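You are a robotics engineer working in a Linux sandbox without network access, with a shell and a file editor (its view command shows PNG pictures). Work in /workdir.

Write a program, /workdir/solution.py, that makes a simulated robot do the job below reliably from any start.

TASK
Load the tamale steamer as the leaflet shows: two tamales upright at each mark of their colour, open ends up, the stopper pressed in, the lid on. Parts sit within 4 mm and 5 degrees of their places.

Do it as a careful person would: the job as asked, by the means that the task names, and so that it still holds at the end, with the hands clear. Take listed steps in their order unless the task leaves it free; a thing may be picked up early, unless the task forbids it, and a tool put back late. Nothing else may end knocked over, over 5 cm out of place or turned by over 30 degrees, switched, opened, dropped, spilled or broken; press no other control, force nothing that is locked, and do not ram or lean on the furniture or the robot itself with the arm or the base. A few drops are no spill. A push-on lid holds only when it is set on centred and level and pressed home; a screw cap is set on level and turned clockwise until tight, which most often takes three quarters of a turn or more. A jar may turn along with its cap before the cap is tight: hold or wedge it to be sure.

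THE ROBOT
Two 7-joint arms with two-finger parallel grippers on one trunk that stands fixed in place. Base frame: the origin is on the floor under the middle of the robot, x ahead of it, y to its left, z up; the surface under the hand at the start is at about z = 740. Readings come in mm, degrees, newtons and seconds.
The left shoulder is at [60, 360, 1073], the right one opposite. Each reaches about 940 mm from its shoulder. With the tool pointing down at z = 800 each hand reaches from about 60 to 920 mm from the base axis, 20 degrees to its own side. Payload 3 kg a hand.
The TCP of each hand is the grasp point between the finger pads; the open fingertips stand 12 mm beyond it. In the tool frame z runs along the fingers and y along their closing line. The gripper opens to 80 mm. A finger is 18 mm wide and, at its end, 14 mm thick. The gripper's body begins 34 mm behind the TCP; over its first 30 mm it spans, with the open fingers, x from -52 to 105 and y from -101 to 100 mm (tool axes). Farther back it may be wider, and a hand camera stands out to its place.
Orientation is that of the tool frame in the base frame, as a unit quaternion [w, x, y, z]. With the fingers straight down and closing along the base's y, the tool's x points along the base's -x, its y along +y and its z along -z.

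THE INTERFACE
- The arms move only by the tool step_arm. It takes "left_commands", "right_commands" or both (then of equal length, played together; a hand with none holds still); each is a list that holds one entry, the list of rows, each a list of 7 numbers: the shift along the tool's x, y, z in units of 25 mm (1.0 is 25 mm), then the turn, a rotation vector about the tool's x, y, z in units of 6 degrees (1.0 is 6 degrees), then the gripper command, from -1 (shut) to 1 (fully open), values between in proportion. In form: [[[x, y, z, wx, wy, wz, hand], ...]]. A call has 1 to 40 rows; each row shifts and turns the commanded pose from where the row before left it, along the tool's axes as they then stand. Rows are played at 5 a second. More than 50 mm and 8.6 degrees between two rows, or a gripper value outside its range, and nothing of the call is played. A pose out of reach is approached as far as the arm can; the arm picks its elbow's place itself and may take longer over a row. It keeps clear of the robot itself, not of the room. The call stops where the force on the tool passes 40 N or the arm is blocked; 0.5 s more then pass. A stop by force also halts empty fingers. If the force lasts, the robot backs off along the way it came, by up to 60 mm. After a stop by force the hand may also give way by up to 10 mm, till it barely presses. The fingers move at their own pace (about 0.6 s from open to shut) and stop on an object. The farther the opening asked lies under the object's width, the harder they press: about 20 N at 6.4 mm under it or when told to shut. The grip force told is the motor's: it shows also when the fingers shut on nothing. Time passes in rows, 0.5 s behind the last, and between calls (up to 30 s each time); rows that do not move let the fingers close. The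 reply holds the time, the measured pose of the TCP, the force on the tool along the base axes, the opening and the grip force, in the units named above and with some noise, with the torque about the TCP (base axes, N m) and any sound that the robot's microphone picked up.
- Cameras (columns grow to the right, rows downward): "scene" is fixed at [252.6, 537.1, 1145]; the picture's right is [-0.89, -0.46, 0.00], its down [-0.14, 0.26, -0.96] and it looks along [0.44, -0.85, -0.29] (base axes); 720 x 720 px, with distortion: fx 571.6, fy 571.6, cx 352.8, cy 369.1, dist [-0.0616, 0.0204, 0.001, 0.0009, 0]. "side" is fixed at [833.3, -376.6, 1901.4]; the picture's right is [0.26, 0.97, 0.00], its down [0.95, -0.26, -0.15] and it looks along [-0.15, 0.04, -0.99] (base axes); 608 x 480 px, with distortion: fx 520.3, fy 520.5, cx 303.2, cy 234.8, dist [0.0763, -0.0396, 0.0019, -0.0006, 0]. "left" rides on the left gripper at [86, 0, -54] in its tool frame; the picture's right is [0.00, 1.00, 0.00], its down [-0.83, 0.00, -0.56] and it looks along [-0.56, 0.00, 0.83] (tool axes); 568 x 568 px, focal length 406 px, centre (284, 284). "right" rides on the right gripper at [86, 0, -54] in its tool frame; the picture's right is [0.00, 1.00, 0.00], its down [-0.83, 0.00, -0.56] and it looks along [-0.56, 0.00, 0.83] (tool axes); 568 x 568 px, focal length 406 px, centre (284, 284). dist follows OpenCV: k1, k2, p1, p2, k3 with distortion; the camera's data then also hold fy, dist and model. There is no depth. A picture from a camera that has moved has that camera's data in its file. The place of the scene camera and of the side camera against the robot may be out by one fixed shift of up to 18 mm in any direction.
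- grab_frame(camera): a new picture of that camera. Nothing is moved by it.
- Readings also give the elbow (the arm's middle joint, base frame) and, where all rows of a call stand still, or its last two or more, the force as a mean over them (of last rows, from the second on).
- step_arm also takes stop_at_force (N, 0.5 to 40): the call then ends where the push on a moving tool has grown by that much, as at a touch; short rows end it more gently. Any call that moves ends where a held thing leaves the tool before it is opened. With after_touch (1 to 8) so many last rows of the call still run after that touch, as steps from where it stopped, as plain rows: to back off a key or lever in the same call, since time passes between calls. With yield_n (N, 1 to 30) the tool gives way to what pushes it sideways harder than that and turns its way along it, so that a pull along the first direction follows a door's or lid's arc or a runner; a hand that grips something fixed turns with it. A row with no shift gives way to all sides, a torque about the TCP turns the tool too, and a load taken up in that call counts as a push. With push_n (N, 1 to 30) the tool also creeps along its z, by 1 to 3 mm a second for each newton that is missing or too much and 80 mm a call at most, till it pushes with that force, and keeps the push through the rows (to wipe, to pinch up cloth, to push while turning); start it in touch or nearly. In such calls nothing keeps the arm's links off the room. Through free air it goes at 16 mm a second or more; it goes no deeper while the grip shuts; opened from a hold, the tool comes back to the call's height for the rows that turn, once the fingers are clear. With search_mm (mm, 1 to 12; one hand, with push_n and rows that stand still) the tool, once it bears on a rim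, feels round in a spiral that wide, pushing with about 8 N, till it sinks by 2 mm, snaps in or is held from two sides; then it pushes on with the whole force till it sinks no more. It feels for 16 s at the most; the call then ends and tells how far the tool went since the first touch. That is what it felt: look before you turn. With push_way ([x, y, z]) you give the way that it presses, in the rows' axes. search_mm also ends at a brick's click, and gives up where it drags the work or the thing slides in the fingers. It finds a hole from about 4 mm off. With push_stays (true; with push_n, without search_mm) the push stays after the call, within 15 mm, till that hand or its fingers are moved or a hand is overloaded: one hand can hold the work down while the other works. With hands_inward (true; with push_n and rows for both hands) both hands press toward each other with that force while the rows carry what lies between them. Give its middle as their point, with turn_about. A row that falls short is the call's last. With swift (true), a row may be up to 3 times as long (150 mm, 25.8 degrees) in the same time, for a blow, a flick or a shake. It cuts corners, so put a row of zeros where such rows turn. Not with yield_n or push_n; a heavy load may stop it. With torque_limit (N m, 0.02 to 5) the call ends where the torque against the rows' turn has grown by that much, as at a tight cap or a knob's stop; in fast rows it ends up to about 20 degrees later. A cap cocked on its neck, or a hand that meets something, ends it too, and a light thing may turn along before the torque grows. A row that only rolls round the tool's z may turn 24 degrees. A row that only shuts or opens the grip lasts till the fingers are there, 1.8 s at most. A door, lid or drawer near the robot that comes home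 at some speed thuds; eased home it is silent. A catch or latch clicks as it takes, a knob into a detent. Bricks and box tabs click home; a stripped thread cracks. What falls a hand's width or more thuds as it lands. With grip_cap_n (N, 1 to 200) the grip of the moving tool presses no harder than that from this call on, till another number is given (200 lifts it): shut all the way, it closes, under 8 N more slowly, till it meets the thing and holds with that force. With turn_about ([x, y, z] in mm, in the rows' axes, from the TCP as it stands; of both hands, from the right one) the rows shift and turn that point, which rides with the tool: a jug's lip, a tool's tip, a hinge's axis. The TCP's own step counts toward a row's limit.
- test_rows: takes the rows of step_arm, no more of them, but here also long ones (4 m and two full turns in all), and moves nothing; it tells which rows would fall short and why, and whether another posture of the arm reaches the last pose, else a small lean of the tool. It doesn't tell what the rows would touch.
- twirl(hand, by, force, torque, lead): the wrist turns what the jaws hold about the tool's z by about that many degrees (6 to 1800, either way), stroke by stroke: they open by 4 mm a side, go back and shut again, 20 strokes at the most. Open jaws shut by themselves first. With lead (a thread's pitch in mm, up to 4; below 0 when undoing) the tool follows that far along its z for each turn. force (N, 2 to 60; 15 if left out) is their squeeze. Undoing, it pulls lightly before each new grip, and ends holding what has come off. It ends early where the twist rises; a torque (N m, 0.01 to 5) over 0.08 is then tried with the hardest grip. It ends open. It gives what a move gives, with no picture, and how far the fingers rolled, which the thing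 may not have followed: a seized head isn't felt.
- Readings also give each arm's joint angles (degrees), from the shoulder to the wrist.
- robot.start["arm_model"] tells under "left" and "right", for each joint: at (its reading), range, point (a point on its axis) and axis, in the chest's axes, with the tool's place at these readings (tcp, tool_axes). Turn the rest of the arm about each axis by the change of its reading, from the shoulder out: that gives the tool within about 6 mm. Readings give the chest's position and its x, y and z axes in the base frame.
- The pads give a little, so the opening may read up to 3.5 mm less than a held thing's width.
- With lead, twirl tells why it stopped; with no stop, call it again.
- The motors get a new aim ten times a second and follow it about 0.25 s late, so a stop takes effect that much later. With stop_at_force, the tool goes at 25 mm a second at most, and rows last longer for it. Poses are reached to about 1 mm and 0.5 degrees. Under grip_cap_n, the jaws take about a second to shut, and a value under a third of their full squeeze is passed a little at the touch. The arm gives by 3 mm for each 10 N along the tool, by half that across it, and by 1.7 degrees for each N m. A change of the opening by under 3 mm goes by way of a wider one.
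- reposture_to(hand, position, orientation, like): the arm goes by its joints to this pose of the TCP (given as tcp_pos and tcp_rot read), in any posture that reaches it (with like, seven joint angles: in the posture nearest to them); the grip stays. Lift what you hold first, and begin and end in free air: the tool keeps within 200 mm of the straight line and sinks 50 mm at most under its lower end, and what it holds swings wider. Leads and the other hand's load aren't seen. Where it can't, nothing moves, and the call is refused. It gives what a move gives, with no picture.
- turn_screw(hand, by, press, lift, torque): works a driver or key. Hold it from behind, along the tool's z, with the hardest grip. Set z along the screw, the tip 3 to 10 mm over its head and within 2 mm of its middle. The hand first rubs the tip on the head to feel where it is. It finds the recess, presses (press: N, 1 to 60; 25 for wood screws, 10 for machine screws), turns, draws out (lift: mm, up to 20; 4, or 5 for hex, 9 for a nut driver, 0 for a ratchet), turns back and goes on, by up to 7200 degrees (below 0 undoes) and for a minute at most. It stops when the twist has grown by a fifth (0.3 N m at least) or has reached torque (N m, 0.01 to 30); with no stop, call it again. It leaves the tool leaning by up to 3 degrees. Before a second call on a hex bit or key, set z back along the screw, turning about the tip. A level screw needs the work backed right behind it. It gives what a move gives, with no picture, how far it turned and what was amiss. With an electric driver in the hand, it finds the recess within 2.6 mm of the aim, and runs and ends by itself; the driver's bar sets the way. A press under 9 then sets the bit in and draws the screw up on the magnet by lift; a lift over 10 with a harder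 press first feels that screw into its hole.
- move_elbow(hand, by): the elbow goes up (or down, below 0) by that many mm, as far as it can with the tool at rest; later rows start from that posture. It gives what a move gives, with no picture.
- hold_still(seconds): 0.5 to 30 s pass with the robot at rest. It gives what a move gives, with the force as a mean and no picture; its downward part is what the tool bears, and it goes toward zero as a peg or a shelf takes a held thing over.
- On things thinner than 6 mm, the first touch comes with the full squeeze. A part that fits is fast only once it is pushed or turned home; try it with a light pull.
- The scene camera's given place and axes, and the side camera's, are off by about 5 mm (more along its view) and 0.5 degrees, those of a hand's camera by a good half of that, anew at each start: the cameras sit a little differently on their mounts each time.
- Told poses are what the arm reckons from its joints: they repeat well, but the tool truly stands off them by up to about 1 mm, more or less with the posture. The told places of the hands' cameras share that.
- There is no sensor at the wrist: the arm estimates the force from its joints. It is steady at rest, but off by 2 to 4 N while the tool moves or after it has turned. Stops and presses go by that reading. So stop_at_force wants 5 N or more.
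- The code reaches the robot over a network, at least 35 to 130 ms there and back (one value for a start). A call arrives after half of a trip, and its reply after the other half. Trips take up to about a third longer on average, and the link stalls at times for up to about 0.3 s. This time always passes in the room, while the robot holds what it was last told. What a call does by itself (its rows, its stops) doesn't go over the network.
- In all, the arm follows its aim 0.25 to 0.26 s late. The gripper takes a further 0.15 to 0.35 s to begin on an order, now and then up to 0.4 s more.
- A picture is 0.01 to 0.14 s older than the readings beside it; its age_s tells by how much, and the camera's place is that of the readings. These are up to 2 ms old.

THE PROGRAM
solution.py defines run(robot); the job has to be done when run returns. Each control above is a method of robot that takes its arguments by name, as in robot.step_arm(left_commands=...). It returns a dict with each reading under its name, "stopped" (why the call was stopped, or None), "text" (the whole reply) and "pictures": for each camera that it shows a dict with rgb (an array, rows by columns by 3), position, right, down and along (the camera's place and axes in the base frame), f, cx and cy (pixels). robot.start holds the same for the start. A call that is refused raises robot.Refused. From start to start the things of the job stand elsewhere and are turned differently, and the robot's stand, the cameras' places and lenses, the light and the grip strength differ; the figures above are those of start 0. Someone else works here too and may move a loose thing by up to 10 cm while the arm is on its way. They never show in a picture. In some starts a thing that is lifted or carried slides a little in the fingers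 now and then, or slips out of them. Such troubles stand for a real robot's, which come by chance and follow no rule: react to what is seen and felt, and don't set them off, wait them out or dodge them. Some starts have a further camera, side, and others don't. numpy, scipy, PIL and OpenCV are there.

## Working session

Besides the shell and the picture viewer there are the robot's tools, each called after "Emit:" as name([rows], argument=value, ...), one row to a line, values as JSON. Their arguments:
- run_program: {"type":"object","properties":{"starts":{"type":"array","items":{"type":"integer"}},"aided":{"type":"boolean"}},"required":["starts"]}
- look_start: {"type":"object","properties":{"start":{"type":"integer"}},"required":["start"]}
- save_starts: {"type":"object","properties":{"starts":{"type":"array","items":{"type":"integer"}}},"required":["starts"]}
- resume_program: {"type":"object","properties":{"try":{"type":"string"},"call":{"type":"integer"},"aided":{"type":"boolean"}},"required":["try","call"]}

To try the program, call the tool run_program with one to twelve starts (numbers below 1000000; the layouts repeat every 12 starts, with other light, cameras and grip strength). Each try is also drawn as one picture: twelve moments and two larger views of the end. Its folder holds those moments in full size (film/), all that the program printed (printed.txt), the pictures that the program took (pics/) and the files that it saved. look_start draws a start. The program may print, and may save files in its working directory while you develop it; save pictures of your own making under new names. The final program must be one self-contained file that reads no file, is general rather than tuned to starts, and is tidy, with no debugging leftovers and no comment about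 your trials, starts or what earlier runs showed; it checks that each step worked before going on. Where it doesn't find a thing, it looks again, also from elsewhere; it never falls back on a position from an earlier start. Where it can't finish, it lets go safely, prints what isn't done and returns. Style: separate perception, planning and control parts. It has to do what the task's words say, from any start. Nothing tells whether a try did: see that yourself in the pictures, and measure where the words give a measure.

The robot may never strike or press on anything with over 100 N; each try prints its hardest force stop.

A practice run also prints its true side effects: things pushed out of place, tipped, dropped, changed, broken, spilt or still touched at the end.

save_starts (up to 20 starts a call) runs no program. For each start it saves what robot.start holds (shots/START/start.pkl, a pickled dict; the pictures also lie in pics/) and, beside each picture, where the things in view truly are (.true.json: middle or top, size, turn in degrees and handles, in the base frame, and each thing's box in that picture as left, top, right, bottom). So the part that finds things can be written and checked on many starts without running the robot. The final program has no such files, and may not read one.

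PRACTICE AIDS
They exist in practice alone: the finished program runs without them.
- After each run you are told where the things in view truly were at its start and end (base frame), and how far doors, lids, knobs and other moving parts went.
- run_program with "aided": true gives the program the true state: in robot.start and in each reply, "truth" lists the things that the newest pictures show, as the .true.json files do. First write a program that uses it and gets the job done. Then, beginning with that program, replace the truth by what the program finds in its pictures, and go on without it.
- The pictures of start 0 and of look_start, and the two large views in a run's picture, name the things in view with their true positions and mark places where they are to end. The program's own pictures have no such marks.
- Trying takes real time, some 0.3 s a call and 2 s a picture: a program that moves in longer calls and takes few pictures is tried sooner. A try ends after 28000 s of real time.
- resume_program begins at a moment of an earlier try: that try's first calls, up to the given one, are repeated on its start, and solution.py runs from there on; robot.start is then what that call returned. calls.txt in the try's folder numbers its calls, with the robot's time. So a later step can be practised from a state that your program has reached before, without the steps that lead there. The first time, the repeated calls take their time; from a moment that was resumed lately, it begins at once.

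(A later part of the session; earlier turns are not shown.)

```bash
cd /workdir && cat src/00* 2>/dev/null; cat src/30_view.py src/40_find.py
```

```text
# ======================================================================================
# Perception: pictures and outline fitting
# ======================================================================================

# Changes of log R, G, B as changes of brightness, redness and blueness.
OPPONENT = np.array([[0.3, 0.5, 0.2], [2.5, -2.5, 0.0], [0.0, -1.8, 1.8]])
MOUNT_SPREAD = vec(3, 3, 3, 0.35, 0.35, 0.35)
ON_SURFACE = vec(30, 30, 0, 0, 0, 30)
ROUND_ON_SURFACE = vec(30, 30, 0, 0, 0, 0)

Camera = namedtuple("Camera", "on_hand tint mount")
Fit = namedtuple("Fit", "pose support seen")


def log_colours(rgb):
    """Log brightness, redness and blueness of a picture."""
    logs = np.log(cv2.GaussianBlur(rgb.astype(np.float32), (0, 0), 1.0) + 6)
    return logs[..., 1], logs[..., 0] - logs[..., 1], logs[..., 2] - logs[..., 1]


def table_tint(pictures):
    """Redness and blueness of the table top, which fills most of these pictures."""
    fields = np.hstack([np.reshape(log_colours(p["rgb"])[1:], (2, -1)) for p in pictures])
    return np.median(fields[:, fields[1] < np.percentile(fields[1], 10) + 0.2], axis=1)


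def name_colours(light, red, blue):
    grey = (blue > 0.2) & (blue < 0.65) & (abs(red + 0.2) < 0.22)
    green = (red + 0.55 * blue < -0.18) & (red < -0.04) & (blue < 0.4)
    return {"red": (red > 0.35) & (blue > 0.1), "green": green,
            "blue": (blue > 0.55) & (red < -0.33) & (blue - red > 1.05),
            "warm": (abs(red) < 0.3) & (blue < 0.22) & ~green,
            "steel": grey & (light > 4.3), "black": grey & (light < 4.6)}


def camera_pose(picture):
    axes = np.stack([picture[key] for key in ("right", "down", "along")], 1)
    return Pose(picture["position"], turn(turn_vector(axes)))


class View:
    """A hand camera's picture, with its colours taken relative to the table's."""

    def __init__(self, picture, camera, tcp, gap):
        self.rgb = np.asarray(picture["rgb"], np.float32)
        self.focal, self.centre = picture["f"], vec(picture["cx"], picture["cy"]) - 0.5
        self.hand, self.gap = Pose(tcp, camera_pose(picture).R @ camera.on_hand.R.T), gap
        self.told = self.hand * camera.on_hand
        self.remount(camera.mount)
        self.light, redness, blueness = log_colours(self.rgb)
        self.redness, self.blueness = redness - camera.tint[0], blueness - camera.tint[1]
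        self.colours = name_colours(self.light, self.redness, self.blueness)
        self.clear = np.zeros(self.light.shape, bool)
        self.clear[3:-3, 3:-3] = True
        self.hide_hand(self.hand, gap)
        self.finds = {}

    def remount(self, mount):
        """Corrects the told camera pose by a shift and a turn in the camera's axes."""
        self.mount = mount
        self.eye = self.told * Pose(mount[:3], turn(mount[3:]))

    def depth(self, points):
        return np.maximum((points - self.eye.p) @ self.eye.R[:, 2], 10.0)

    def project(self, points):
        sideways = (points - self.eye.p) @ self.eye.R[:, :2]
        return self.centre + self.focal * sideways / self.depth(points)[..., None]

    def on_level(self, pixels, z):
        """The points at height z that these pixels show."""
        rays = (pixels - self.centre) / self.focal @ self.eye.R[:, :2].T + self.eye.R[:, 2]
        return self.eye.p + rays * ((z - self.eye.p[2]) / np.minimum(rays[..., 2:], -0.01))

    def cover(self, points):
        """Mask of the pixels behind the convex hull of these points."""
        mask = np.zeros(self.light.shape, np.uint8)
        corners = np.round(self.project(points) * 8).astype(np.int32)
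        return cv2.fillConvexPoly(mask, cv2.convexHull(corners), 1, shift=3) > 0

    def hide(self, points):
        self.clear = self.clear & ~self.cover(points)

    def hide_hand(self, hand, gap):
        for corners in FINGER_HULLS:
            for finger in on_both_fingers(corners, gap):
                self.hide(hand.apply(finger))

    def unmasked(self):
        """The same view with nothing hidden."""
        other = copy(self)
        other.clear = np.ones_like(self.clear)
        return other

    def without(self, points):
        """The same view, ignoring what lies behind these points' hull."""
        other = copy(self)
        other.hide(points)
        return other

    def sample(self, field, points):
        return read(field, self.project(points))

    def mask(self, colour):
        """The pixels of a named colour."""
        return self.clear & self.colours[colour]


def read(field, pixels):
    """Values of a picture or mask at rows of pixel coordinates; zero outside it."""
    grid = np.asarray(pixels, np.float32)
    values = cv2.remap(np.asarray(field, np.float32), grid.reshape(-1, grid.shape[-2], 2), None,
                       cv2.INTER_LINEAR)
    return values.reshape(grid.shape[:-1] + field.shape[2:])


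def outline(view, corners, spacing=3.0):
    """Points along the silhouette of a convex body, with outward normals in the picture."""
    pixels = view.project(corners)
    order = cv2.convexHull(pixels.astype(np.float32), returnPoints=False)[:, 0]
    order = np.append(order, order[0])
    steps = np.diff(pixels[order], axis=0)
    lengths = np.hypot(*steps.T) + 1e-9
    run = np.concatenate([[0], np.cumsum(lengths)])
    stations = np.arange(0, run[-1], max(spacing, run[-1] / 400))
    side = np.searchsorted(run, stations, "right") - 1
    share = (stations - run[side]) / lengths[side]
    start, end = corners[order[side]], corners[order[side + 1]]
    share = share / (share + (1 - share) * view.depth(end) / view.depth(start))
    normals = steps[side][:, ::-1] * vec(1, -1) / lengths[side, None]
    return start + (end - start) * share[:, None], normals


def nearest_edges(view, pixels, normals, reach, piece):
    """Offset along each normal of the clearest edge within reach, and that edge's strength."""
    offsets = np.arange(-reach - 2, reach + 2.01, 0.5)
    profiles = read(view.rgb, pixels[:, None] + normals[:, None] * offsets[:, None])
    slopes = ndimage.gaussian_filter(profiles, (1.0, 1.6, 0), order=(0, 1, 0), mode="nearest")
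    slopes = 2 * slopes / (profiles.mean(1, keepdims=True) + 12) @ OPPONENT.T
    strength = np.linalg.norm(slopes, axis=2) if piece.contrast is None else -slopes @ piece.contrast
    before, here, after = strength[:, 2:-4], strength[:, 3:-3], strength[:, 4:-2]
    offsets = offsets[3:-3]
    candidates = pixels[:, None] + normals[:, None] * offsets[:, None]
    clear = read(view.clear, candidates) > 0.99
    if piece.colour:
        clear &= read(view.mask(piece.colour), candidates - 3 * normals[:, None]) > 0.3
    peaks = np.maximum(here, 0) * ((here >= before) & (here > after) & clear)
    best = np.argmax(np.sqrt(peaks) * np.exp(-0.5 * (offsets / reach) ** 2), axis=1)
    pick = np.arange(len(best)), best
    bend = np.minimum(before[pick] + after[pick] - 2 * here[pick], -1e-9)
    return offsets[best] + np.clip((before[pick] - after[pick]) / bend, -1, 1) / 4, peaks[pick]


def match_outline(view, shape, pose, reach):
    """Visible outline points of a shape, their normals, and their edges' offsets and strengths."""
    matches, open_to_view, total = [], view.clear.copy(), 0
    for piece in shape:
        corners = pose.apply(piece.corners)
        points, normals = outline(view, corners)
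        if piece.faces:
            outward = ((points - pose.p) @ pose.R * vec(1, 1, 0)) @ pose.R.T * piece.faces
            sight = view.eye.p - points
            slant = np.linalg.norm(outward, axis=1) * np.linalg.norm(sight, axis=1)
            facing = np.sum(outward * sight, axis=1) > 0.2 * slant
            points, normals = points[facing], normals[facing]
        if len(points) == 0:
            continue
        pixels = view.project(points)
        keep = read(open_to_view, pixels) > 0.99
        total += np.sum(keep | (read(view.clear, pixels) < 0.99))
        if keep.any():
            edges = nearest_edges(view, pixels[keep], normals[keep], reach, piece)
            matches.append((points[keep], normals[keep], *edges))
        if piece.hides and piece is not shape[-1]:
            open_to_view &= ~view.cover(corners)
    if not matches:
        return np.zeros((0, 3)), np.zeros((0, 2)), np.zeros(0), np.zeros(0), total
    return (*map(np.concatenate, zip(*matches)), total)


def outline_equations(view, shape, pose, pivot, reach):
    """How each outline point moves with the shape's pose and with the mount, and its edge."""
    points, normals, offsets, strengths, total = match_outline(view, shape, pose, reach)
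    outward = np.sum(normals * (view.project(points) - view.centre), 1, keepdims=True)
    gain = np.hstack([normals * view.focal, -outward]) @ view.eye.R.T / view.depth(points)[:, None]
    slopes = [sign * part @ frame.R for sign, frame in ((1, pivot), (-1, view.eye))
              for part in (gain, np.radians(np.cross(points - frame.p, gain)))]
    return np.hstack(slopes), offsets, strengths, np.array([total])


def fit(views, shape, guess, spread, reach=12.0, frame=None, calibrate=False):
    """Moves a shape from a guessed pose until its outline lies on the pictures' edges.

    spread tells how far it may shift along and turn about the axes of frame (by default level
    axes through the shape). With calibrate, the camera's mount is adjusted as well, so that it
    suits both the shape and the finger pads.
    The Fit tells what share of the visible outline has an edge, and what share is visible.
    """
    frame = frame or Pose(guess.p)
    scale = np.concatenate([spread, MOUNT_SPREAD * calibrate])
    state = np.concatenate([np.zeros(6), views[0].mount / MOUNT_SPREAD * calibrate])
    pose = guess
    for width in np.maximum(reach * vec(1, 1, 0.7, 0.5, 0.3, 0.2, 0), 2.5):
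        pivot = Pose(frame.apply(state[:3] * scale[:3]), frame.R)
        blocks = [outline_equations(view, shape, pose, pivot, width) for view in views]
        for view in views if calibrate else ():
            pads = [Piece(pad, DARKER) for pad in on_both_fingers(PAD, view.gap)]
            blocks.append(outline_equations(view.unmasked(), pads, view.hand, pivot, width))
            blocks[-1][0][:, :6] = 0
        slopes, offsets, strengths, totals = map(np.concatenate, zip(*blocks))
        slopes, step = slopes * scale, np.zeros(12)
        for tolerance in width * vec(0.8, 0.5, 0.4, 0.3, 0.3):
            misfit = (offsets - slopes @ step) / tolerance
            weighted = slopes.T * np.minimum(strengths / 0.05, 1) / (1 + misfit ** 2) ** 2 / width
            step = np.linalg.solve(weighted @ slopes + np.eye(12), weighted @ offsets - state)
        state += step
        change = state * scale
        pose = frame * Pose(change[:3], turn(change[3:6])) * frame.inverse() * guess
        for view in views if calibrate else ():
            view.remount(change[6:])
    on_edge = (abs(offsets - slopes @ step) < 1.5) * np.clip(strengths / 0.02 - 0.5, 0, 1)
    return Fit(pose, on_edge.sum() / max(len(on_edge), 20), len(on_edge) / max(totals.sum(), 1))


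# ======================================================================================
# Perception: finding the parts
# ======================================================================================

CELL = 2.5
TABLE_GRID = np.stack(np.meshgrid(np.arange(230, 1080, CELL), np.arange(-980, 520, CELL), [0.0],
                                  indexing="ij"), -1)[:, :, 0]
USUAL_SHARE = {"green": 0.35, "warm": 0.85, "red": 0.5, "steel": 0.55, "blue": 0.4}
ANY_POSE = vec(30, 30, 12, 15, 15, 30)


def plan_view(view, field, z):
    """A picture's field as seen straight from above on the level z."""
    points = TABLE_GRID + Z * z
    steep = np.linalg.norm(points - view.eye.p, axis=2) < 2.6 * (view.eye.p[2] - z)
    return view.sample(field * view.clear, points) * steep


def template(radius, inner, outer):
    """Kernel giving a field's mean over one region less its mean over another."""
    x, y = np.mgrid[-radius:radius + 1:CELL, -radius:radius + 1:CELL]
    inside = inner(x, y)
    around = outer(x, y) & ~inside
    return (inside / inside.sum() - around / around.sum()).astype(np.float32)


def disc_template(radius, margin):
    return template(CELL * np.ceil((radius + margin) / CELL), lambda x, y: np.hypot(x, y) < radius,
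                    lambda x, y: np.hypot(x, y) < radius + margin)


def bar_template(half_length, half_width, yaw, margin=8):
    def within(extra):
        c, s, _ = heading(yaw)
        return lambda x, y: ((abs(c * x + s * y) < half_length + extra)
                             & (abs(c * y - s * x) < half_width + extra))

    radius = CELL * np.ceil(np.hypot(half_length + margin, half_width + margin) / CELL)
    return template(radius, within(0), within(margin))


def peaks(view, field, z, kernels, least, count, spacing=30):
    """Places on the level z where a kernel answers best, each with that kernel's index."""
    plan = plan_view(view, field, z)
    answers = np.array([cv2.filter2D(plan, -1, kernel) for kernel in kernels])
    best, places = answers.max(0), []
    while len(places) < count and best.max() > least:
        i, j = np.unravel_index(best.argmax(), best.shape)
        places.append((TABLE_GRID[i, j] + Z * z, answers[:, i, j].argmax()))
        best[np.linalg.norm(TABLE_GRID - TABLE_GRID[i, j], axis=2) < spacing] = -np.inf
    return places


def blobs(mask, least_area):
    contours = cv2.findContours(mask.astype(np.uint8), cv2.RETR_EXTERNAL, cv2.CHAIN_APPROX_NONE)[0]
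    return [c[:, 0].astype(np.float32) for c in contours if cv2.contourArea(c) > least_area]


def lying(position, yaw, roll=0.0):
    """Pose with the part's z axis level and pointing along yaw."""
    return Pose(position, turn(Z * (yaw - 90)) @ turn(X * -90) @ turn(Z * roll))


def wall_colours(view, centre, angles):
    """Redness and blueness inside the pot's wall at the marks' height, and where it shows."""
    outward = np.array([heading(angle) for angle in angles])
    points = centre + outward * POT_BORE + Z * MARK_HEIGHT
    sight = points - view.eye.p
    shows = np.sum(sight * outward, 1) > 0.2 * np.linalg.norm(sight, axis=1)
    shows &= view.sample(view.clear, points) > 0.99
    return view.sample(view.redness, points), view.sample(view.blueness, points), shows


def find_pot(view, last=None):
    """The pot's pose, from its rim, the marks in its wall and its filler."""
    if last is not None:
        found = fit([view], POT.shape, last, vec(10, 10, 0.5, 0, 0, 5), 14)
        if found.support > 0.6 and fit([view], POT_MARKS, found.pose, np.zeros(6), 0).support > 0.4:
            return found.pose
    rim = template(105, lambda x, y: abs(np.hypot(x, y) - 100.5) < 3.5,
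                   lambda x, y: abs(np.hypot(x, y) - 92) < 4)
    detail = np.clip(view.light - cv2.GaussianBlur(view.light, (0, 0), 8), -0.3, 0.3)
    for place, _ in peaks(view, detail, TABLE + POT_HEIGHT, [rim], 0.1, 3):
        found = fit([view], POT_RIM, Pose(at_height(place, TABLE)), vec(10, 10, 1, 0, 0, 0), 8)
        if found.support < 0.55 or found.seen < 0.6:
            continue
        angles = np.arange(0, 360, 2.0)
        _, blueness, shows = wall_colours(view, found.pose.p, angles)
        phase = np.sum(shows * (blueness < 0.1) * np.exp(4j * np.radians(angles - 45)))
        options = [upright(found.pose.p, np.degrees(np.angle(phase)) / 4 + 90 * k) for k in range(4)]
        if last is None:
            guess = max(options, key=lambda pose: fit([view], POT_FILLER, pose, ON_SURFACE, 5).support)
        else:
            guess = min(options, key=lambda pose: abs(wrap(pose.yaw - last.yaw)))
        return fit([view], POT.shape, guess, ON_SURFACE, 6).pose
    return None


def read_marks(views, pot):
    """The diagonals of the pot that bear green marks, and those that bear yellow ones."""
    samples = [wall_colours(view, pot.p, pot.yaw + vec(*DIAGONALS)) for view in views]
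    redness, _, shows = np.array(samples).transpose(1, 0, 2)
    order = np.argsort((redness * shows).sum(0) / np.maximum(shows.sum(0), 1))
    return sorted(DIAGONALS[i] for i in order[:2]), sorted(DIAGONALS[i] for i in order[2:])


def find_tray(view):
    """The blue tray as an obstacle, with its pose."""
    for blob in blobs(view.mask("blue"), 4000):
        border = view.on_level(blob, TABLE + TRAY_RIM)[:, :2].astype(np.float32)
        centre, size, yaw = cv2.minAreaRect(border)
        if min(size) > 180:
            solid = Solid(Z * TRAY_RIM / 2, vec(*size, TRAY_RIM) / 2)
            return Part("tray", "fixture", "blue", [], [solid]), upright(at_height(centre, TABLE), yaw)
    return None


def guess_stopper(part, view):
    for blob in blobs(view.mask("red"), 60):
        pixel, radius = cv2.minEnclosingCircle(blob)
        centre = view.on_level(vec(*pixel), TABLE + 14)
        if 11 < radius * view.depth(centre) / view.focal < 26:
            yield Pose(centre)
            yield Pose(centre, DOWN)
            yield from (lying(centre - Z * 0.7, yaw) for yaw in range(0, 360, 45))


def guess_disc(part, view):
    rim = part.shape[-1].corners[-1]
    kernel = disc_template(norm(rim[:2]), 14)
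    for place, _ in peaks(view, view.mask("steel"), TABLE + rim[2], [kernel], 0.3, 3, 80):
        yield Pose(at_height(place, TABLE))


def guess_tamale(part, view):
    if part.colour == "green":
        field = view.mask("green")
    else:
        field = (0.4 + np.clip(-view.redness / 0.15, -0.2, 0.8)) * view.mask("warm")
    yaws = range(0, 180, 12)
    for place, index in peaks(view, field, TABLE + 18, [bar_template(52, 20, y) for y in yaws], 0.2, 7):
        yield lying(place, yaws[index])
        middle = view.on_level(view.project(place), TABLE + 52)
        yield from (upright(middle, yaw) for yaw in (0, 60, 120))
    for place, _ in peaks(view, field, TABLE + 97, [disc_template(15, 8)], 0.25, 2):
        yield from (upright(at_height(place, TABLE + 52), yaw) for yaw in (0, 60, 120))


def guess_divider(part, view):
    """Either divider is guessed from the top edge of the blue one, beside which the other stands."""
    for blob in blobs(view.mask("blue"), 300):
        polygon = cv2.approxPolyDP(cv2.convexHull(blob), 2.5, True)[:, 0]
        corners = view.on_level(polygon, TABLE + HOLDER_LEVEL + 40)
        for start, end in zip(corners, np.roll(corners, 1, axis=0)):
            if abs(norm(end - start) - 185) < 25:
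                blue = upright((start + end) / 2 - Z * 40, wrap(bearing(end - start), 180))
                if part is NARROW_DIVIDER:
                    yield blue
                elif refine(NARROW_DIVIDER, [view], blue)[0] > 0.6:
                    yield from (blue + blue.R[:, 1] * side * HOLDER_SPACING for side in (-1, 1))


GUESSERS = {"stopper": guess_stopper, "disc": guess_disc, "tamale": guess_tamale,
            "divider": guess_divider}


def colour_share(view, corners, colour):
    """How much of a convex body's silhouette has this colour."""
    inside = view.cover(corners) & view.clear
    return view.mask(colour)[inside].mean() if inside.any() else 0.0


def band_contrast(view, pose, levels):
    """How much redder a tamale is at these levels along it than to either side of them."""
    toward = unit(pose.inverse().apply(view.eye.p) * vec(1, 1, 0))
    arc = np.array([turn(Z * angle) @ toward for angle in range(-45, 46, 9)]) * vec(21, 16, 0)
    arcs = arc + np.reshape(levels, (-1, 1, 1)) * Z
    below, *band, above = (np.median(view.sample(view.redness, pose.apply(arcs + Z * dz)), axis=1)
                           for dz in (-7, -2, 0, 2, 7))
    return np.mean(band, axis=0) - np.maximum(below, above)


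def confidence(part, views, found):
    """From 0 to 1: how well a fitted pose explains the pictures."""
    view, pose = views[0], found.pose
    score = found.support * min(1.0, found.seen / (0.45 if part.kind == "divider" else 0.7))
    if part.colour:
        share = colour_share(view, pose.apply(part.shape[-1].corners), part.colour)
        score *= min(1.0, share / USUAL_SHARE[part.colour]) ** 2
    if part.kind == "disc":
        score *= min(1.0, colour_share(view, pose.apply(part.shape[0].corners), "black") / 0.5)
    if part.kind == "tamale":
        score *= np.interp(band_contrast(view, pose, TAMALE_BAND)[0], (0, 0.025), (0.5, 1))
    return float(score)


def refine(part, views, guess, reach_mm=7.0, spread=None):
    """Confidence and pose of a part near a guess, which tells how it rests."""
    if spread is None:
        spread = ON_SURFACE + 1.5 * np.eye(6)[2]
    if part.kind == "divider" and abs(guess.p[2] - TABLE - HOLDER_LEVEL) < 5:
        views = [view.without(guess.apply(HOLDER_SLOT)) for view in views]
    reach = np.clip(reach_mm * views[0].focal / views[0].depth(guess.p), 4, 24)
    fits = [fit(views, part.shape, guess, spread, reach)]
    if part.kind == "tamale" and fits[0].support > 0.3:
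        first, levels = fits[0].pose, np.arange(-24.0, 25.0)
        band = first.apply(Z * levels[band_contrast(views[0], first, levels).argmax()])
        for way in (first.R, first.turned(Y * 180).R):
            on_band = Pose(band - way[:, 2] * TAMALE_BAND, way)
            fits.append(fit(views, part.shape, on_band, spread, reach / 2))
    return max(((confidence(part, views, f), f.pose) for f in fits), key=lambda pair: pair[0])


def find_all(part, view, least=0.55):
    """Confidence and pose of each part of this kind in a picture, the surest first."""
    found = []
    for guess in GUESSERS[part.kind](part, view):
        pixel = view.project(guess.p[None])
        if not any(score > 0.75 and read(view.cover(pose.apply(part.shape[-1].corners)), pixel)[0]
                   for score, pose in found if part.kind == "tamale"):
            found.append(refine(part, [view], guess))
    distinct = []
    for score, pose in sorted(found, key=lambda pair: -pair[0]):
        beneath = view.on_level(view.project(pose.p), TABLE)
        if score > least and all(apart(beneath, other) > 30 for _, _, other in distinct):
            distinct.append((score, pose, beneath))
    return [(score, pose) for score, pose, _ in distinct]
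```

```bash
cd /workdir && cat src/50_plan.py src/60_control.py
```

```text
# ======================================================================================
# Planning
# ======================================================================================

HOME = {"left": Pose((420, 380, 1100), DOWN), "right": Pose((420, -400, 1100), DOWN)}
SEARCH_POSES = {
    "left": [Pose((620, 290, 1050), tool_axes(-70)), Pose((600, 60, 1060), tool_axes(-10)),
             Pose((430, 200, 1100), DOWN), Pose((720, 180, 1060), tool_axes(-120))],
    "right": [Pose((560, -580, 1080), DOWN), Pose((640, -250, 1100), DOWN),
              Pose((430, -150, 1100), DOWN), Pose((420, -520, 1100), tool_axes(0, -10)),
              Pose((700, -20, 1060), tool_axes(20)), Pose((760, -440, 1060), tool_axes(40))]}
# Places on the table where a part may be set down to be gripped anew, the handiest first.
STAGING = sorted((vec(x, y, TABLE) for x in (440, 500, 560) for y in range(-300, 101, 80)),
                 key=lambda spot: apart(spot, (500, -70)))

Grasp = namedtuple("Grasp", "hand opening widths")


class Thing:
    """A part on the table, in a hand or in the pot; pose is None while it isn't found."""

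    def __init__(self, part, pose=None):
        self.part, self.pose, self.seated = part, pose, False

    @property
    def skin(self):
        """Points on its surface, in its own frame."""
        return np.vstack([piece.corners[::1 + len(piece.corners) // 40] for piece in self.part.shape])

    def distances(self, points):
        """Signed distance of each point from it."""
        local, nearest = self.pose.inverse().apply(points), np.inf
        for solid in self.part.solids:
            beyond = abs(local - solid.centre) - solid.half
            if solid.round:
                radial = np.hypot(*(local - solid.centre)[:, :2].T) - solid.half[0]
                beyond = np.stack([radial, beyond[:, 2]], 1)
            nearest = np.minimum(nearest, np.linalg.norm(np.maximum(beyond, 0), axis=1)
                                 + np.minimum(beyond.max(1), 0))
        return nearest


def hand_yaw(hand):
    return wrap(bearing(hand.R[:, 1]) - 90)


class ArmModel:
    """One arm's kinematics, to tell which poses it reaches with joint travel to spare."""

    def __init__(self, start, side):
        model = start["arm_model"][side]
        chest = Pose(start["chest position"], np.transpose(start["chest axes"]))
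        self.points = chest.apply(model["point"])
        self.axes = np.array([unit(chest.R @ axis) for axis in model["axis"]])
        self.tool = chest * Pose(model["tcp"], np.transpose(model["tool_axes"]))
        self.angles = vec(*model["at"])
        self.low, self.high = np.transpose(model["range"]) + vec(5, -5)[:, None]
        self.low[2:4], self.high[2:4] = (-45, 36), (45, 158)
        self.shoulder = self.points[0]

    def forward(self, angles):
        motion, points, axes = Pose(np.zeros(3)), [], []
        turns = turn(self.axes * (angles - self.angles)[:, None])
        for point, axis, R in zip(self.points, self.axes, turns):
            points.append(motion.apply(point))
            axes.append(motion.R @ axis)
            motion = motion * Pose(point - R @ point, R)
        return motion * self.tool, np.array(points), np.array(axes)

    def yaw_in_range(self, hand):
        """The hand's yaw, counted so that it lies within the last joint's travel."""
        sense = -np.sign(self.axes[6] @ self.tool.R[:, 2])
        middle = bearing(hand.p - self.shoulder) + sense * (self.low[6] + self.high[6]) / 2
        return middle + wrap(hand_yaw(hand) - middle)

    def solve(self, hand):
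        """Elbow-up joint angles and joint positions for a hand pose, or None."""
        azimuth = bearing(hand.p - self.shoulder)
        roll = (azimuth - self.yaw_in_range(hand)) * np.sign(self.axes[6] @ self.tool.R[:, 2])
        angles = vec(azimuth * np.sign(self.axes[0, 2]), 15, 0, 120, 0, 45, roll)
        for _ in range(25):
            tool, points, axes = self.forward(angles)
            error = np.concatenate([(hand.p - tool.p) / 300, np.radians(turn_vector(hand.R @ tool.R.T))])
            if norm(error) < 0.003:
                return angles, points
            slopes = np.hstack([np.cross(axes, tool.p - points) / 300, axes])
            step = np.degrees(slopes @ np.linalg.solve(slopes.T @ slopes + 0.002 * np.eye(6), error))
            angles = np.clip(angles + step / max(1, abs(step).max() / 25), self.low, self.high)
        return None


class Planner:
    """Chooses hand poses and routes for one arm among the known things."""

    def __init__(self, model, things):
        self.model, self.things = model, things

    def distances(self, points, ignore):
        found = [t.distances(points) for t in self.things if t.pose and t is not ignore and not t.seated]
        return np.min(found + [np.full(len(points), np.inf)], axis=0)

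    def room(self, hand, gap, thing=None, grip=None):
        """Clearance of the hand from all but this thing; with a grip, of the held thing too."""
        points = hand.apply(np.vstack([PALM, *on_both_fingers(FINGER, gap)]))
        if points[:, 2].min() < TABLE + 1.5:
            return -np.inf
        if grip:
            points = np.vstack([points, (hand * grip).apply(thing.skin)])
        return self.distances(points, thing).min()

    def reaches(self, hand):
        """Whether the arm gets there with its wrist and forearm in free air."""
        solution = self.model.solve(hand)
        if solution is None:
            return False
        elbow, wrist, last = solution[1][[3, 5, 6]]
        spine = np.vstack([np.linspace(elbow, wrist, 6), np.linspace(last, hand.apply(Z * -130), 3)])
        return min(self.distances(spine, None).min(), spine[:, 2].min() - TABLE) > 62

    def feasible(self, hands, gap, thing=None, grip=None, least=2.0, ample=12.0):
        """Indices of the usable hand poses: those with ample room in their order, then tighter ones."""
        rooms = np.minimum([self.room(hand, gap, thing, grip) for hand in hands], ample)
        for index in np.argsort(-rooms, kind="stable"):
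            if rooms[index] >= least and self.reaches(hands[index]):
                yield index

    def first(self, hands, *arguments, **options):
        return next((hands[i] for i in self.feasible(hands, *arguments, **options)), None)

    def viewpoint(self, target, distance, yaw):
        """A hand pose that shows the target from nearly overhead, clear of the fingers."""
        hands = [aim_camera(target, distance + farther, tool_axes(yaw + swing, pitch), 8)
                 for pitch, farther, swing in product((0, 15, 30), (0, 90), (0, 40, -40, 90, -90))]
        return self.first(hands, 80, least=20, ample=20)

    def line(self, start, goal):
        """Poses along a straight line, turning the way that the wrist can."""
        yaws = [self.model.yaw_in_range(hand) for hand in (start, goal)]
        first, last = (turn(Z * -yaw) @ hand.R for yaw, hand in zip(yaws, (start, goal)))
        lean = turn_vector(first.T @ last)
        count = max(norm(goal.p - start.p) / 38, np.hypot(yaws[1] - yaws[0], norm(lean)) / 7.5)
        return [Pose(start.p + (goal.p - start.p) * t,
                     turn(Z * np.interp(t, (0, 1), yaws)) @ first @ turn(lean * t))
                for t in np.linspace(0, 1, int(count) + 2)[1:]]

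    def route(self, start, goal, gap, thing=None, grip=None):
        """The lowest clear way: straight, round the robot's side of the pot, or over things."""
        margin = min(25, *(self.room(hand, gap, thing, grip) - 2 for hand in (start, goal)))
        for height in np.arange(min(start.p[2], goal.p[2]), 1130, 35):
            up, over = (hand.at_height(max(hand.p[2], height)) for hand in (start, goal))
            direct = self.line(up, over)
            middle = direct[len(direct) // 2]
            front = middle + X * min(0, 500 - middle.p[0])
            for way in (direct, self.line(up, front) + self.line(front, over)):
                if all(self.room(hand, gap, thing, grip) >= margin for hand in way):
                    return [up, *way, goal]
        up, over = start.at_height(1130), goal.at_height(1130)
        return [up, *self.line(up, over), goal]

    def grasps(self, thing, candidates):
        """The usable ones among grasps of one opening."""
        if candidates:
            hands = [grasp.hand for grasp in candidates]
            yield from (candidates[i] for i in self.feasible(hands, candidates[0].opening, thing))

    def staging(self, thing, grip, tilt, yaws, spots=STAGING):
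        """A hand pose that rests the held thing on a free spot, its axis at the given tilt."""
        hands = []
        for spot, yaw in product(spots, yaws):
            R = attitude(grip, tilt, yaw)
            lowest = (Pose(np.zeros(3), R) * grip).apply(thing.skin)[:, 2].min()
            hands.append(Pose(at_height(spot - R @ grip.p, TABLE - lowest), R))
        return self.first(hands, 80, thing, grip, least=15, ample=45)


def aim_camera(target, distance, R, above=0.0):
    """Hand pose with the target at this distance, that many degrees above the picture's middle."""
    sight = turn(Y * (above - 34.3)) @ Z
    return Pose(target - R @ (vec(86, 0, -54) + sight * distance), R)


def attitude(grip, tilt, yaw):
    """Hand orientation at this yaw that brings a held thing's axis to the given tilt."""
    axis = DOWN @ grip.R[:, 2]
    forward = np.degrees(np.arctan2(axis[0], axis[2]))
    return tool_axes(yaw, min((wrap(forward - side * tilt) for side in (1, -1)), key=abs))


def around(yaw, step=20):
    """All headings, those nearest to yaw first."""
    return [yaw + offset for offset in sorted(range(-180, 180, step), key=abs)]


def posture(pose):
    return "standing" if pose.tilt < 35 else "lying" if pose.tilt < 145 else "inverted"


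def grasps_at(point, yaws, pitches, opening, widths):
    return [Grasp(Pose(point, tool_axes(yaw, pitch)), opening, widths)
            for pitch, yaw in product(pitches, yaws)]


def tamale_moves(pose):
    """Ways onward for a tamale, best first: grasps, and the tilt to set it down at (None: load)."""
    along = bearing(pose.R[:, 2])
    if posture(pose) == "standing":
        return [(grasps_at(pose.apply(Z * 48), (pose.yaw, pose.yaw + 180), (0,), 52, (27, 34)), None),
                (grasps_at(pose.apply(Z * 42), around(pose.yaw, 30), (0,), 62, (27, 46)), 0)]
    if posture(pose) == "inverted":
        return [(grasps_at(pose.apply(Z * -10), around(pose.yaw + 90, 90), (50,), 62, (27, 46)), 90),
                (grasps_at(pose.apply(Z * -42), around(pose.yaw, 30), (0,), 62, (27, 46)), 180)]
    level = abs(pose.tilt - 90) < 4
    return [(grasps_at(pose.apply(Z * 10) + Z * 2, (along,) * level, (-40,), 60, (27, 46)), 0),
            *[([grasp for shift in (0, 14, -14, 28, -28)
                for grasp in grasps_at(pose.apply(Z * shift) + Z * 7, (along, along + 180),
                                       (0, 18, -18), opening, (27, 46))], 90) for opening in (54, 47)]]


def stopper_moves(pose):
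    """Ways onward for the stopper; the hand must lean to pass it between filler and pot."""
    cap, plug, along = (23, 29), (17, 29), bearing(pose.R[:, 2])
    if posture(pose) == "standing":
        return [(grasps_at(pose.p + Z * 11, around(40), (35,), 46, cap), None),
                (grasps_at(pose.p + Z * 11, around(40), (0, 18), 42, cap), 0)]
    if posture(pose) == "inverted":
        return [(grasps_at(pose.p + Z * 12, around(60), (36,), 46, plug), 96),
                (grasps_at(pose.p + Z * 11, around(40), (0, 18), 42, plug), 180)]
    point = pose.apply(Z * 8) + Z * 3
    return [(grasps_at(point, (along,), (-46,), 46, cap), None),
            (grasps_at(point, (along, along + 180), (0, 18, -18), 42, cap), 90)]


def knob_grasps(thing, yaw, pitches):
    """Grasps of the rack's or the lid's knob, square to the part even if it lies askew."""
    height, opening, widths = (57, 46, (12, 18)) if thing.part is RACK else (46, 56, (27, 35))
    lean = turn(unit(np.cross(Z, thing.pose.R[:, 2])) * thing.pose.tilt)
    return [grasp._replace(hand=Pose(grasp.hand.p, lean @ grasp.hand.R))
            for grasp in grasps_at(thing.pose.apply(Z * height), around(yaw), pitches, opening, widths)]


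def seating_pose(seat, grip, yaw):
    """Hand pose at about this yaw that holds a gripped part upright with its origin at the seat."""
    level = Pose(np.zeros(3)) * grip.inverse()
    return upright(seat, yaw - hand_yaw(level)) * grip.inverse()


def tamale_seats(pot, diagonals):
    """The two places at each of these marks, spread slightly to leave room for a finger."""
    return [(pot * upright(np.zeros(3), diagonal) * Pose((TAMALE_SEAT + Y * 1.3) * vec(1, side, 1)))
            for diagonal in diagonals for side in (1, -1)]


# ======================================================================================
# Control
# ======================================================================================


class Trouble(Exception):
    """A step didn't go as planned."""


class Slipped(Trouble):
    """The held thing has left the fingers."""


class Arm:
    """Moves one hand, keeps track of what it holds and takes its pictures."""

    def __init__(self, robot, side, readings, things):
        self.robot, self.side, self.readings = robot, side, readings
        self.planner = Planner(ArmModel(robot.start, side), things)
        self.opening, self.thing, self.grip, self.grip_gap = 80.0, None, None, 0.0
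        picture = robot.start["pictures"][side]
        on_hand = self.pose.inverse() * camera_pose(picture)
        self.camera = Camera(on_hand, table_tint([picture]), np.zeros(6))
        view = View(picture, self.camera, self.pose.p, self.gap)
        fit([view], [], view.hand, np.zeros(6), 30, calibrate=True)
        self.camera = self.camera._replace(mount=view.mount)

    def reading(self, name):
        return self.readings[f"{self.side}_{name}"]

    @property
    def pose(self):
        w, *xyz = self.reading("tcp_rot")
        return Pose(self.reading("tcp_pos"), Rotation.from_quat([*xyz, w]).as_matrix())

    @property
    def gap(self):
        return self.reading("finger_gap")

    def note(self, reply):
        """Takes in a reply; tells whether the call ended at a touch."""
        self.readings.update(reply)
        stopped = reply["stopped"] or ""
        if self.thing:
            self.thing.pose = self.pose * self.grip
            if "left the tool" in stopped or self.gap < self.grip_gap / 2 - 2:
                name, self.thing, self.grip = self.thing.part.name, None, None
                raise Slipped(f"the {name} slipped out of the {self.side} hand")
        if stopped and "as was asked" not in stopped:
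            raise Trouble(f"the {self.side} arm was stopped: {stopped}")
        return bool(stopped)

    def play(self, steps, **options):
        """Plays steps (shift and turn in the tool's axes); tells whether a touch ended them."""
        rows = [[*map(float, step / vec(25, 25, 25, 6, 6, 6)), self.opening / 40 - 1] for step in steps]
        return any(self.note(self.robot.step_arm(**{f"{self.side}_commands": [rows[i:i + 40]]}, **options))
                   for i in range(0, len(rows), 40))

    def move(self, *way, stride=40.0, rest=0, **options):
        """Goes through these poses, at most stride mm a row; tells whether a touch stopped it."""
        here, steps = self.pose, []
        for goal in way:
            change = here.inverse() * goal
            swing = turn_vector(change.R)
            count = int(np.ceil(max(norm(change.p) / stride, norm(swing) / 8) - 1e-6))
            steps += [np.concatenate([turn(-swing * i / count) @ change.p, swing]) / count
                      for i in range(count)]
            here = goal
        if self.play(steps + [np.zeros(6)] * rest, **options):
            return True
        miss = self.pose.inverse() * here
        if norm(miss.p) > 8 or norm(turn_vector(miss.R)) > 4:
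            raise Trouble(f"the {self.side} hand fell {norm(miss.p):.0f} mm short of its aim")
        return False

    def settle(self, goal):
        """Trims away what is left of the distance to a pose."""
        for _ in range(4):
            miss = self.pose.inverse() * goal
            swing = turn_vector(miss.R)
            if norm(miss.p) < 0.6 and norm(swing) < 0.35:
                break
            self.play([0.6 * np.concatenate([miss.p, swing]), np.zeros(6)])

    def travel(self, goal, rest=0):
        gap = max(self.gap, self.opening)
        self.move(*self.planner.route(self.pose, goal, gap, self.thing, self.grip), rest=rest)

    def feel(self, goal, force, stride=5.0):
        """Goes toward a pose until something resists; returns the distance that is left."""
        if self.move(goal, stride=stride, rest=1, stop_at_force=force):
            return norm(goal.p - self.pose.p)
        return 0.0

    def rise(self, by, stride=40.0):
        self.move(self.pose + Z * by, stride=stride)

    def set_jaws(self, opening):
        self.opening = min(opening, 80.0)
        self.play([np.zeros(6)])

    def close_on(self, thing, widths):
        """Grips a thing and checks by the finger gap that it is between the pads."""
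        self.set_jaws(0)
        if not widths[0] <= self.gap <= widths[1]:
            raise Trouble(f"the fingers closed to {self.gap:.0f} mm, not on the {thing.part.name}")
        grip = self.pose.inverse() * thing.pose
        self.thing, self.grip, self.grip_gap = thing, grip, self.gap

    def release(self, clearance):
        self.thing = self.grip = None
        self.set_jaws(self.gap + clearance)

    def wait(self, seconds):
        self.note(self.robot.hold_still(seconds=seconds))

    def look(self, goal=None):
        """A picture from the given pose, or from where the hand rests."""
        if goal:
            self.opening = self.opening if self.thing else 80.0
            self.travel(goal, rest=2)
        picture = self.robot.grab_frame(camera=self.side)["pictures"][self.side]
        return View(picture, self.camera, self.pose.p, self.gap)

    def park(self):
        """Takes the empty hand out of the way, and the elbow back up if it has swung aside."""
        home = HOME[self.side]
        if norm(self.pose.p - home.p) > 20:
            self.travel(home)
        if self.twisted():
            x, y, z, w = map(float, Rotation.from_matrix(home.R).as_quat())
            like = self.planner.model.solve(home)[0].tolist()
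            self.note(self.robot.reposture_to(hand=self.side, position=home.p.tolist(),
                                              orientation=[w, x, y, z], like=like))

    def twisted(self):
        return abs(self.reading("joint angles")[2]) > 45
```

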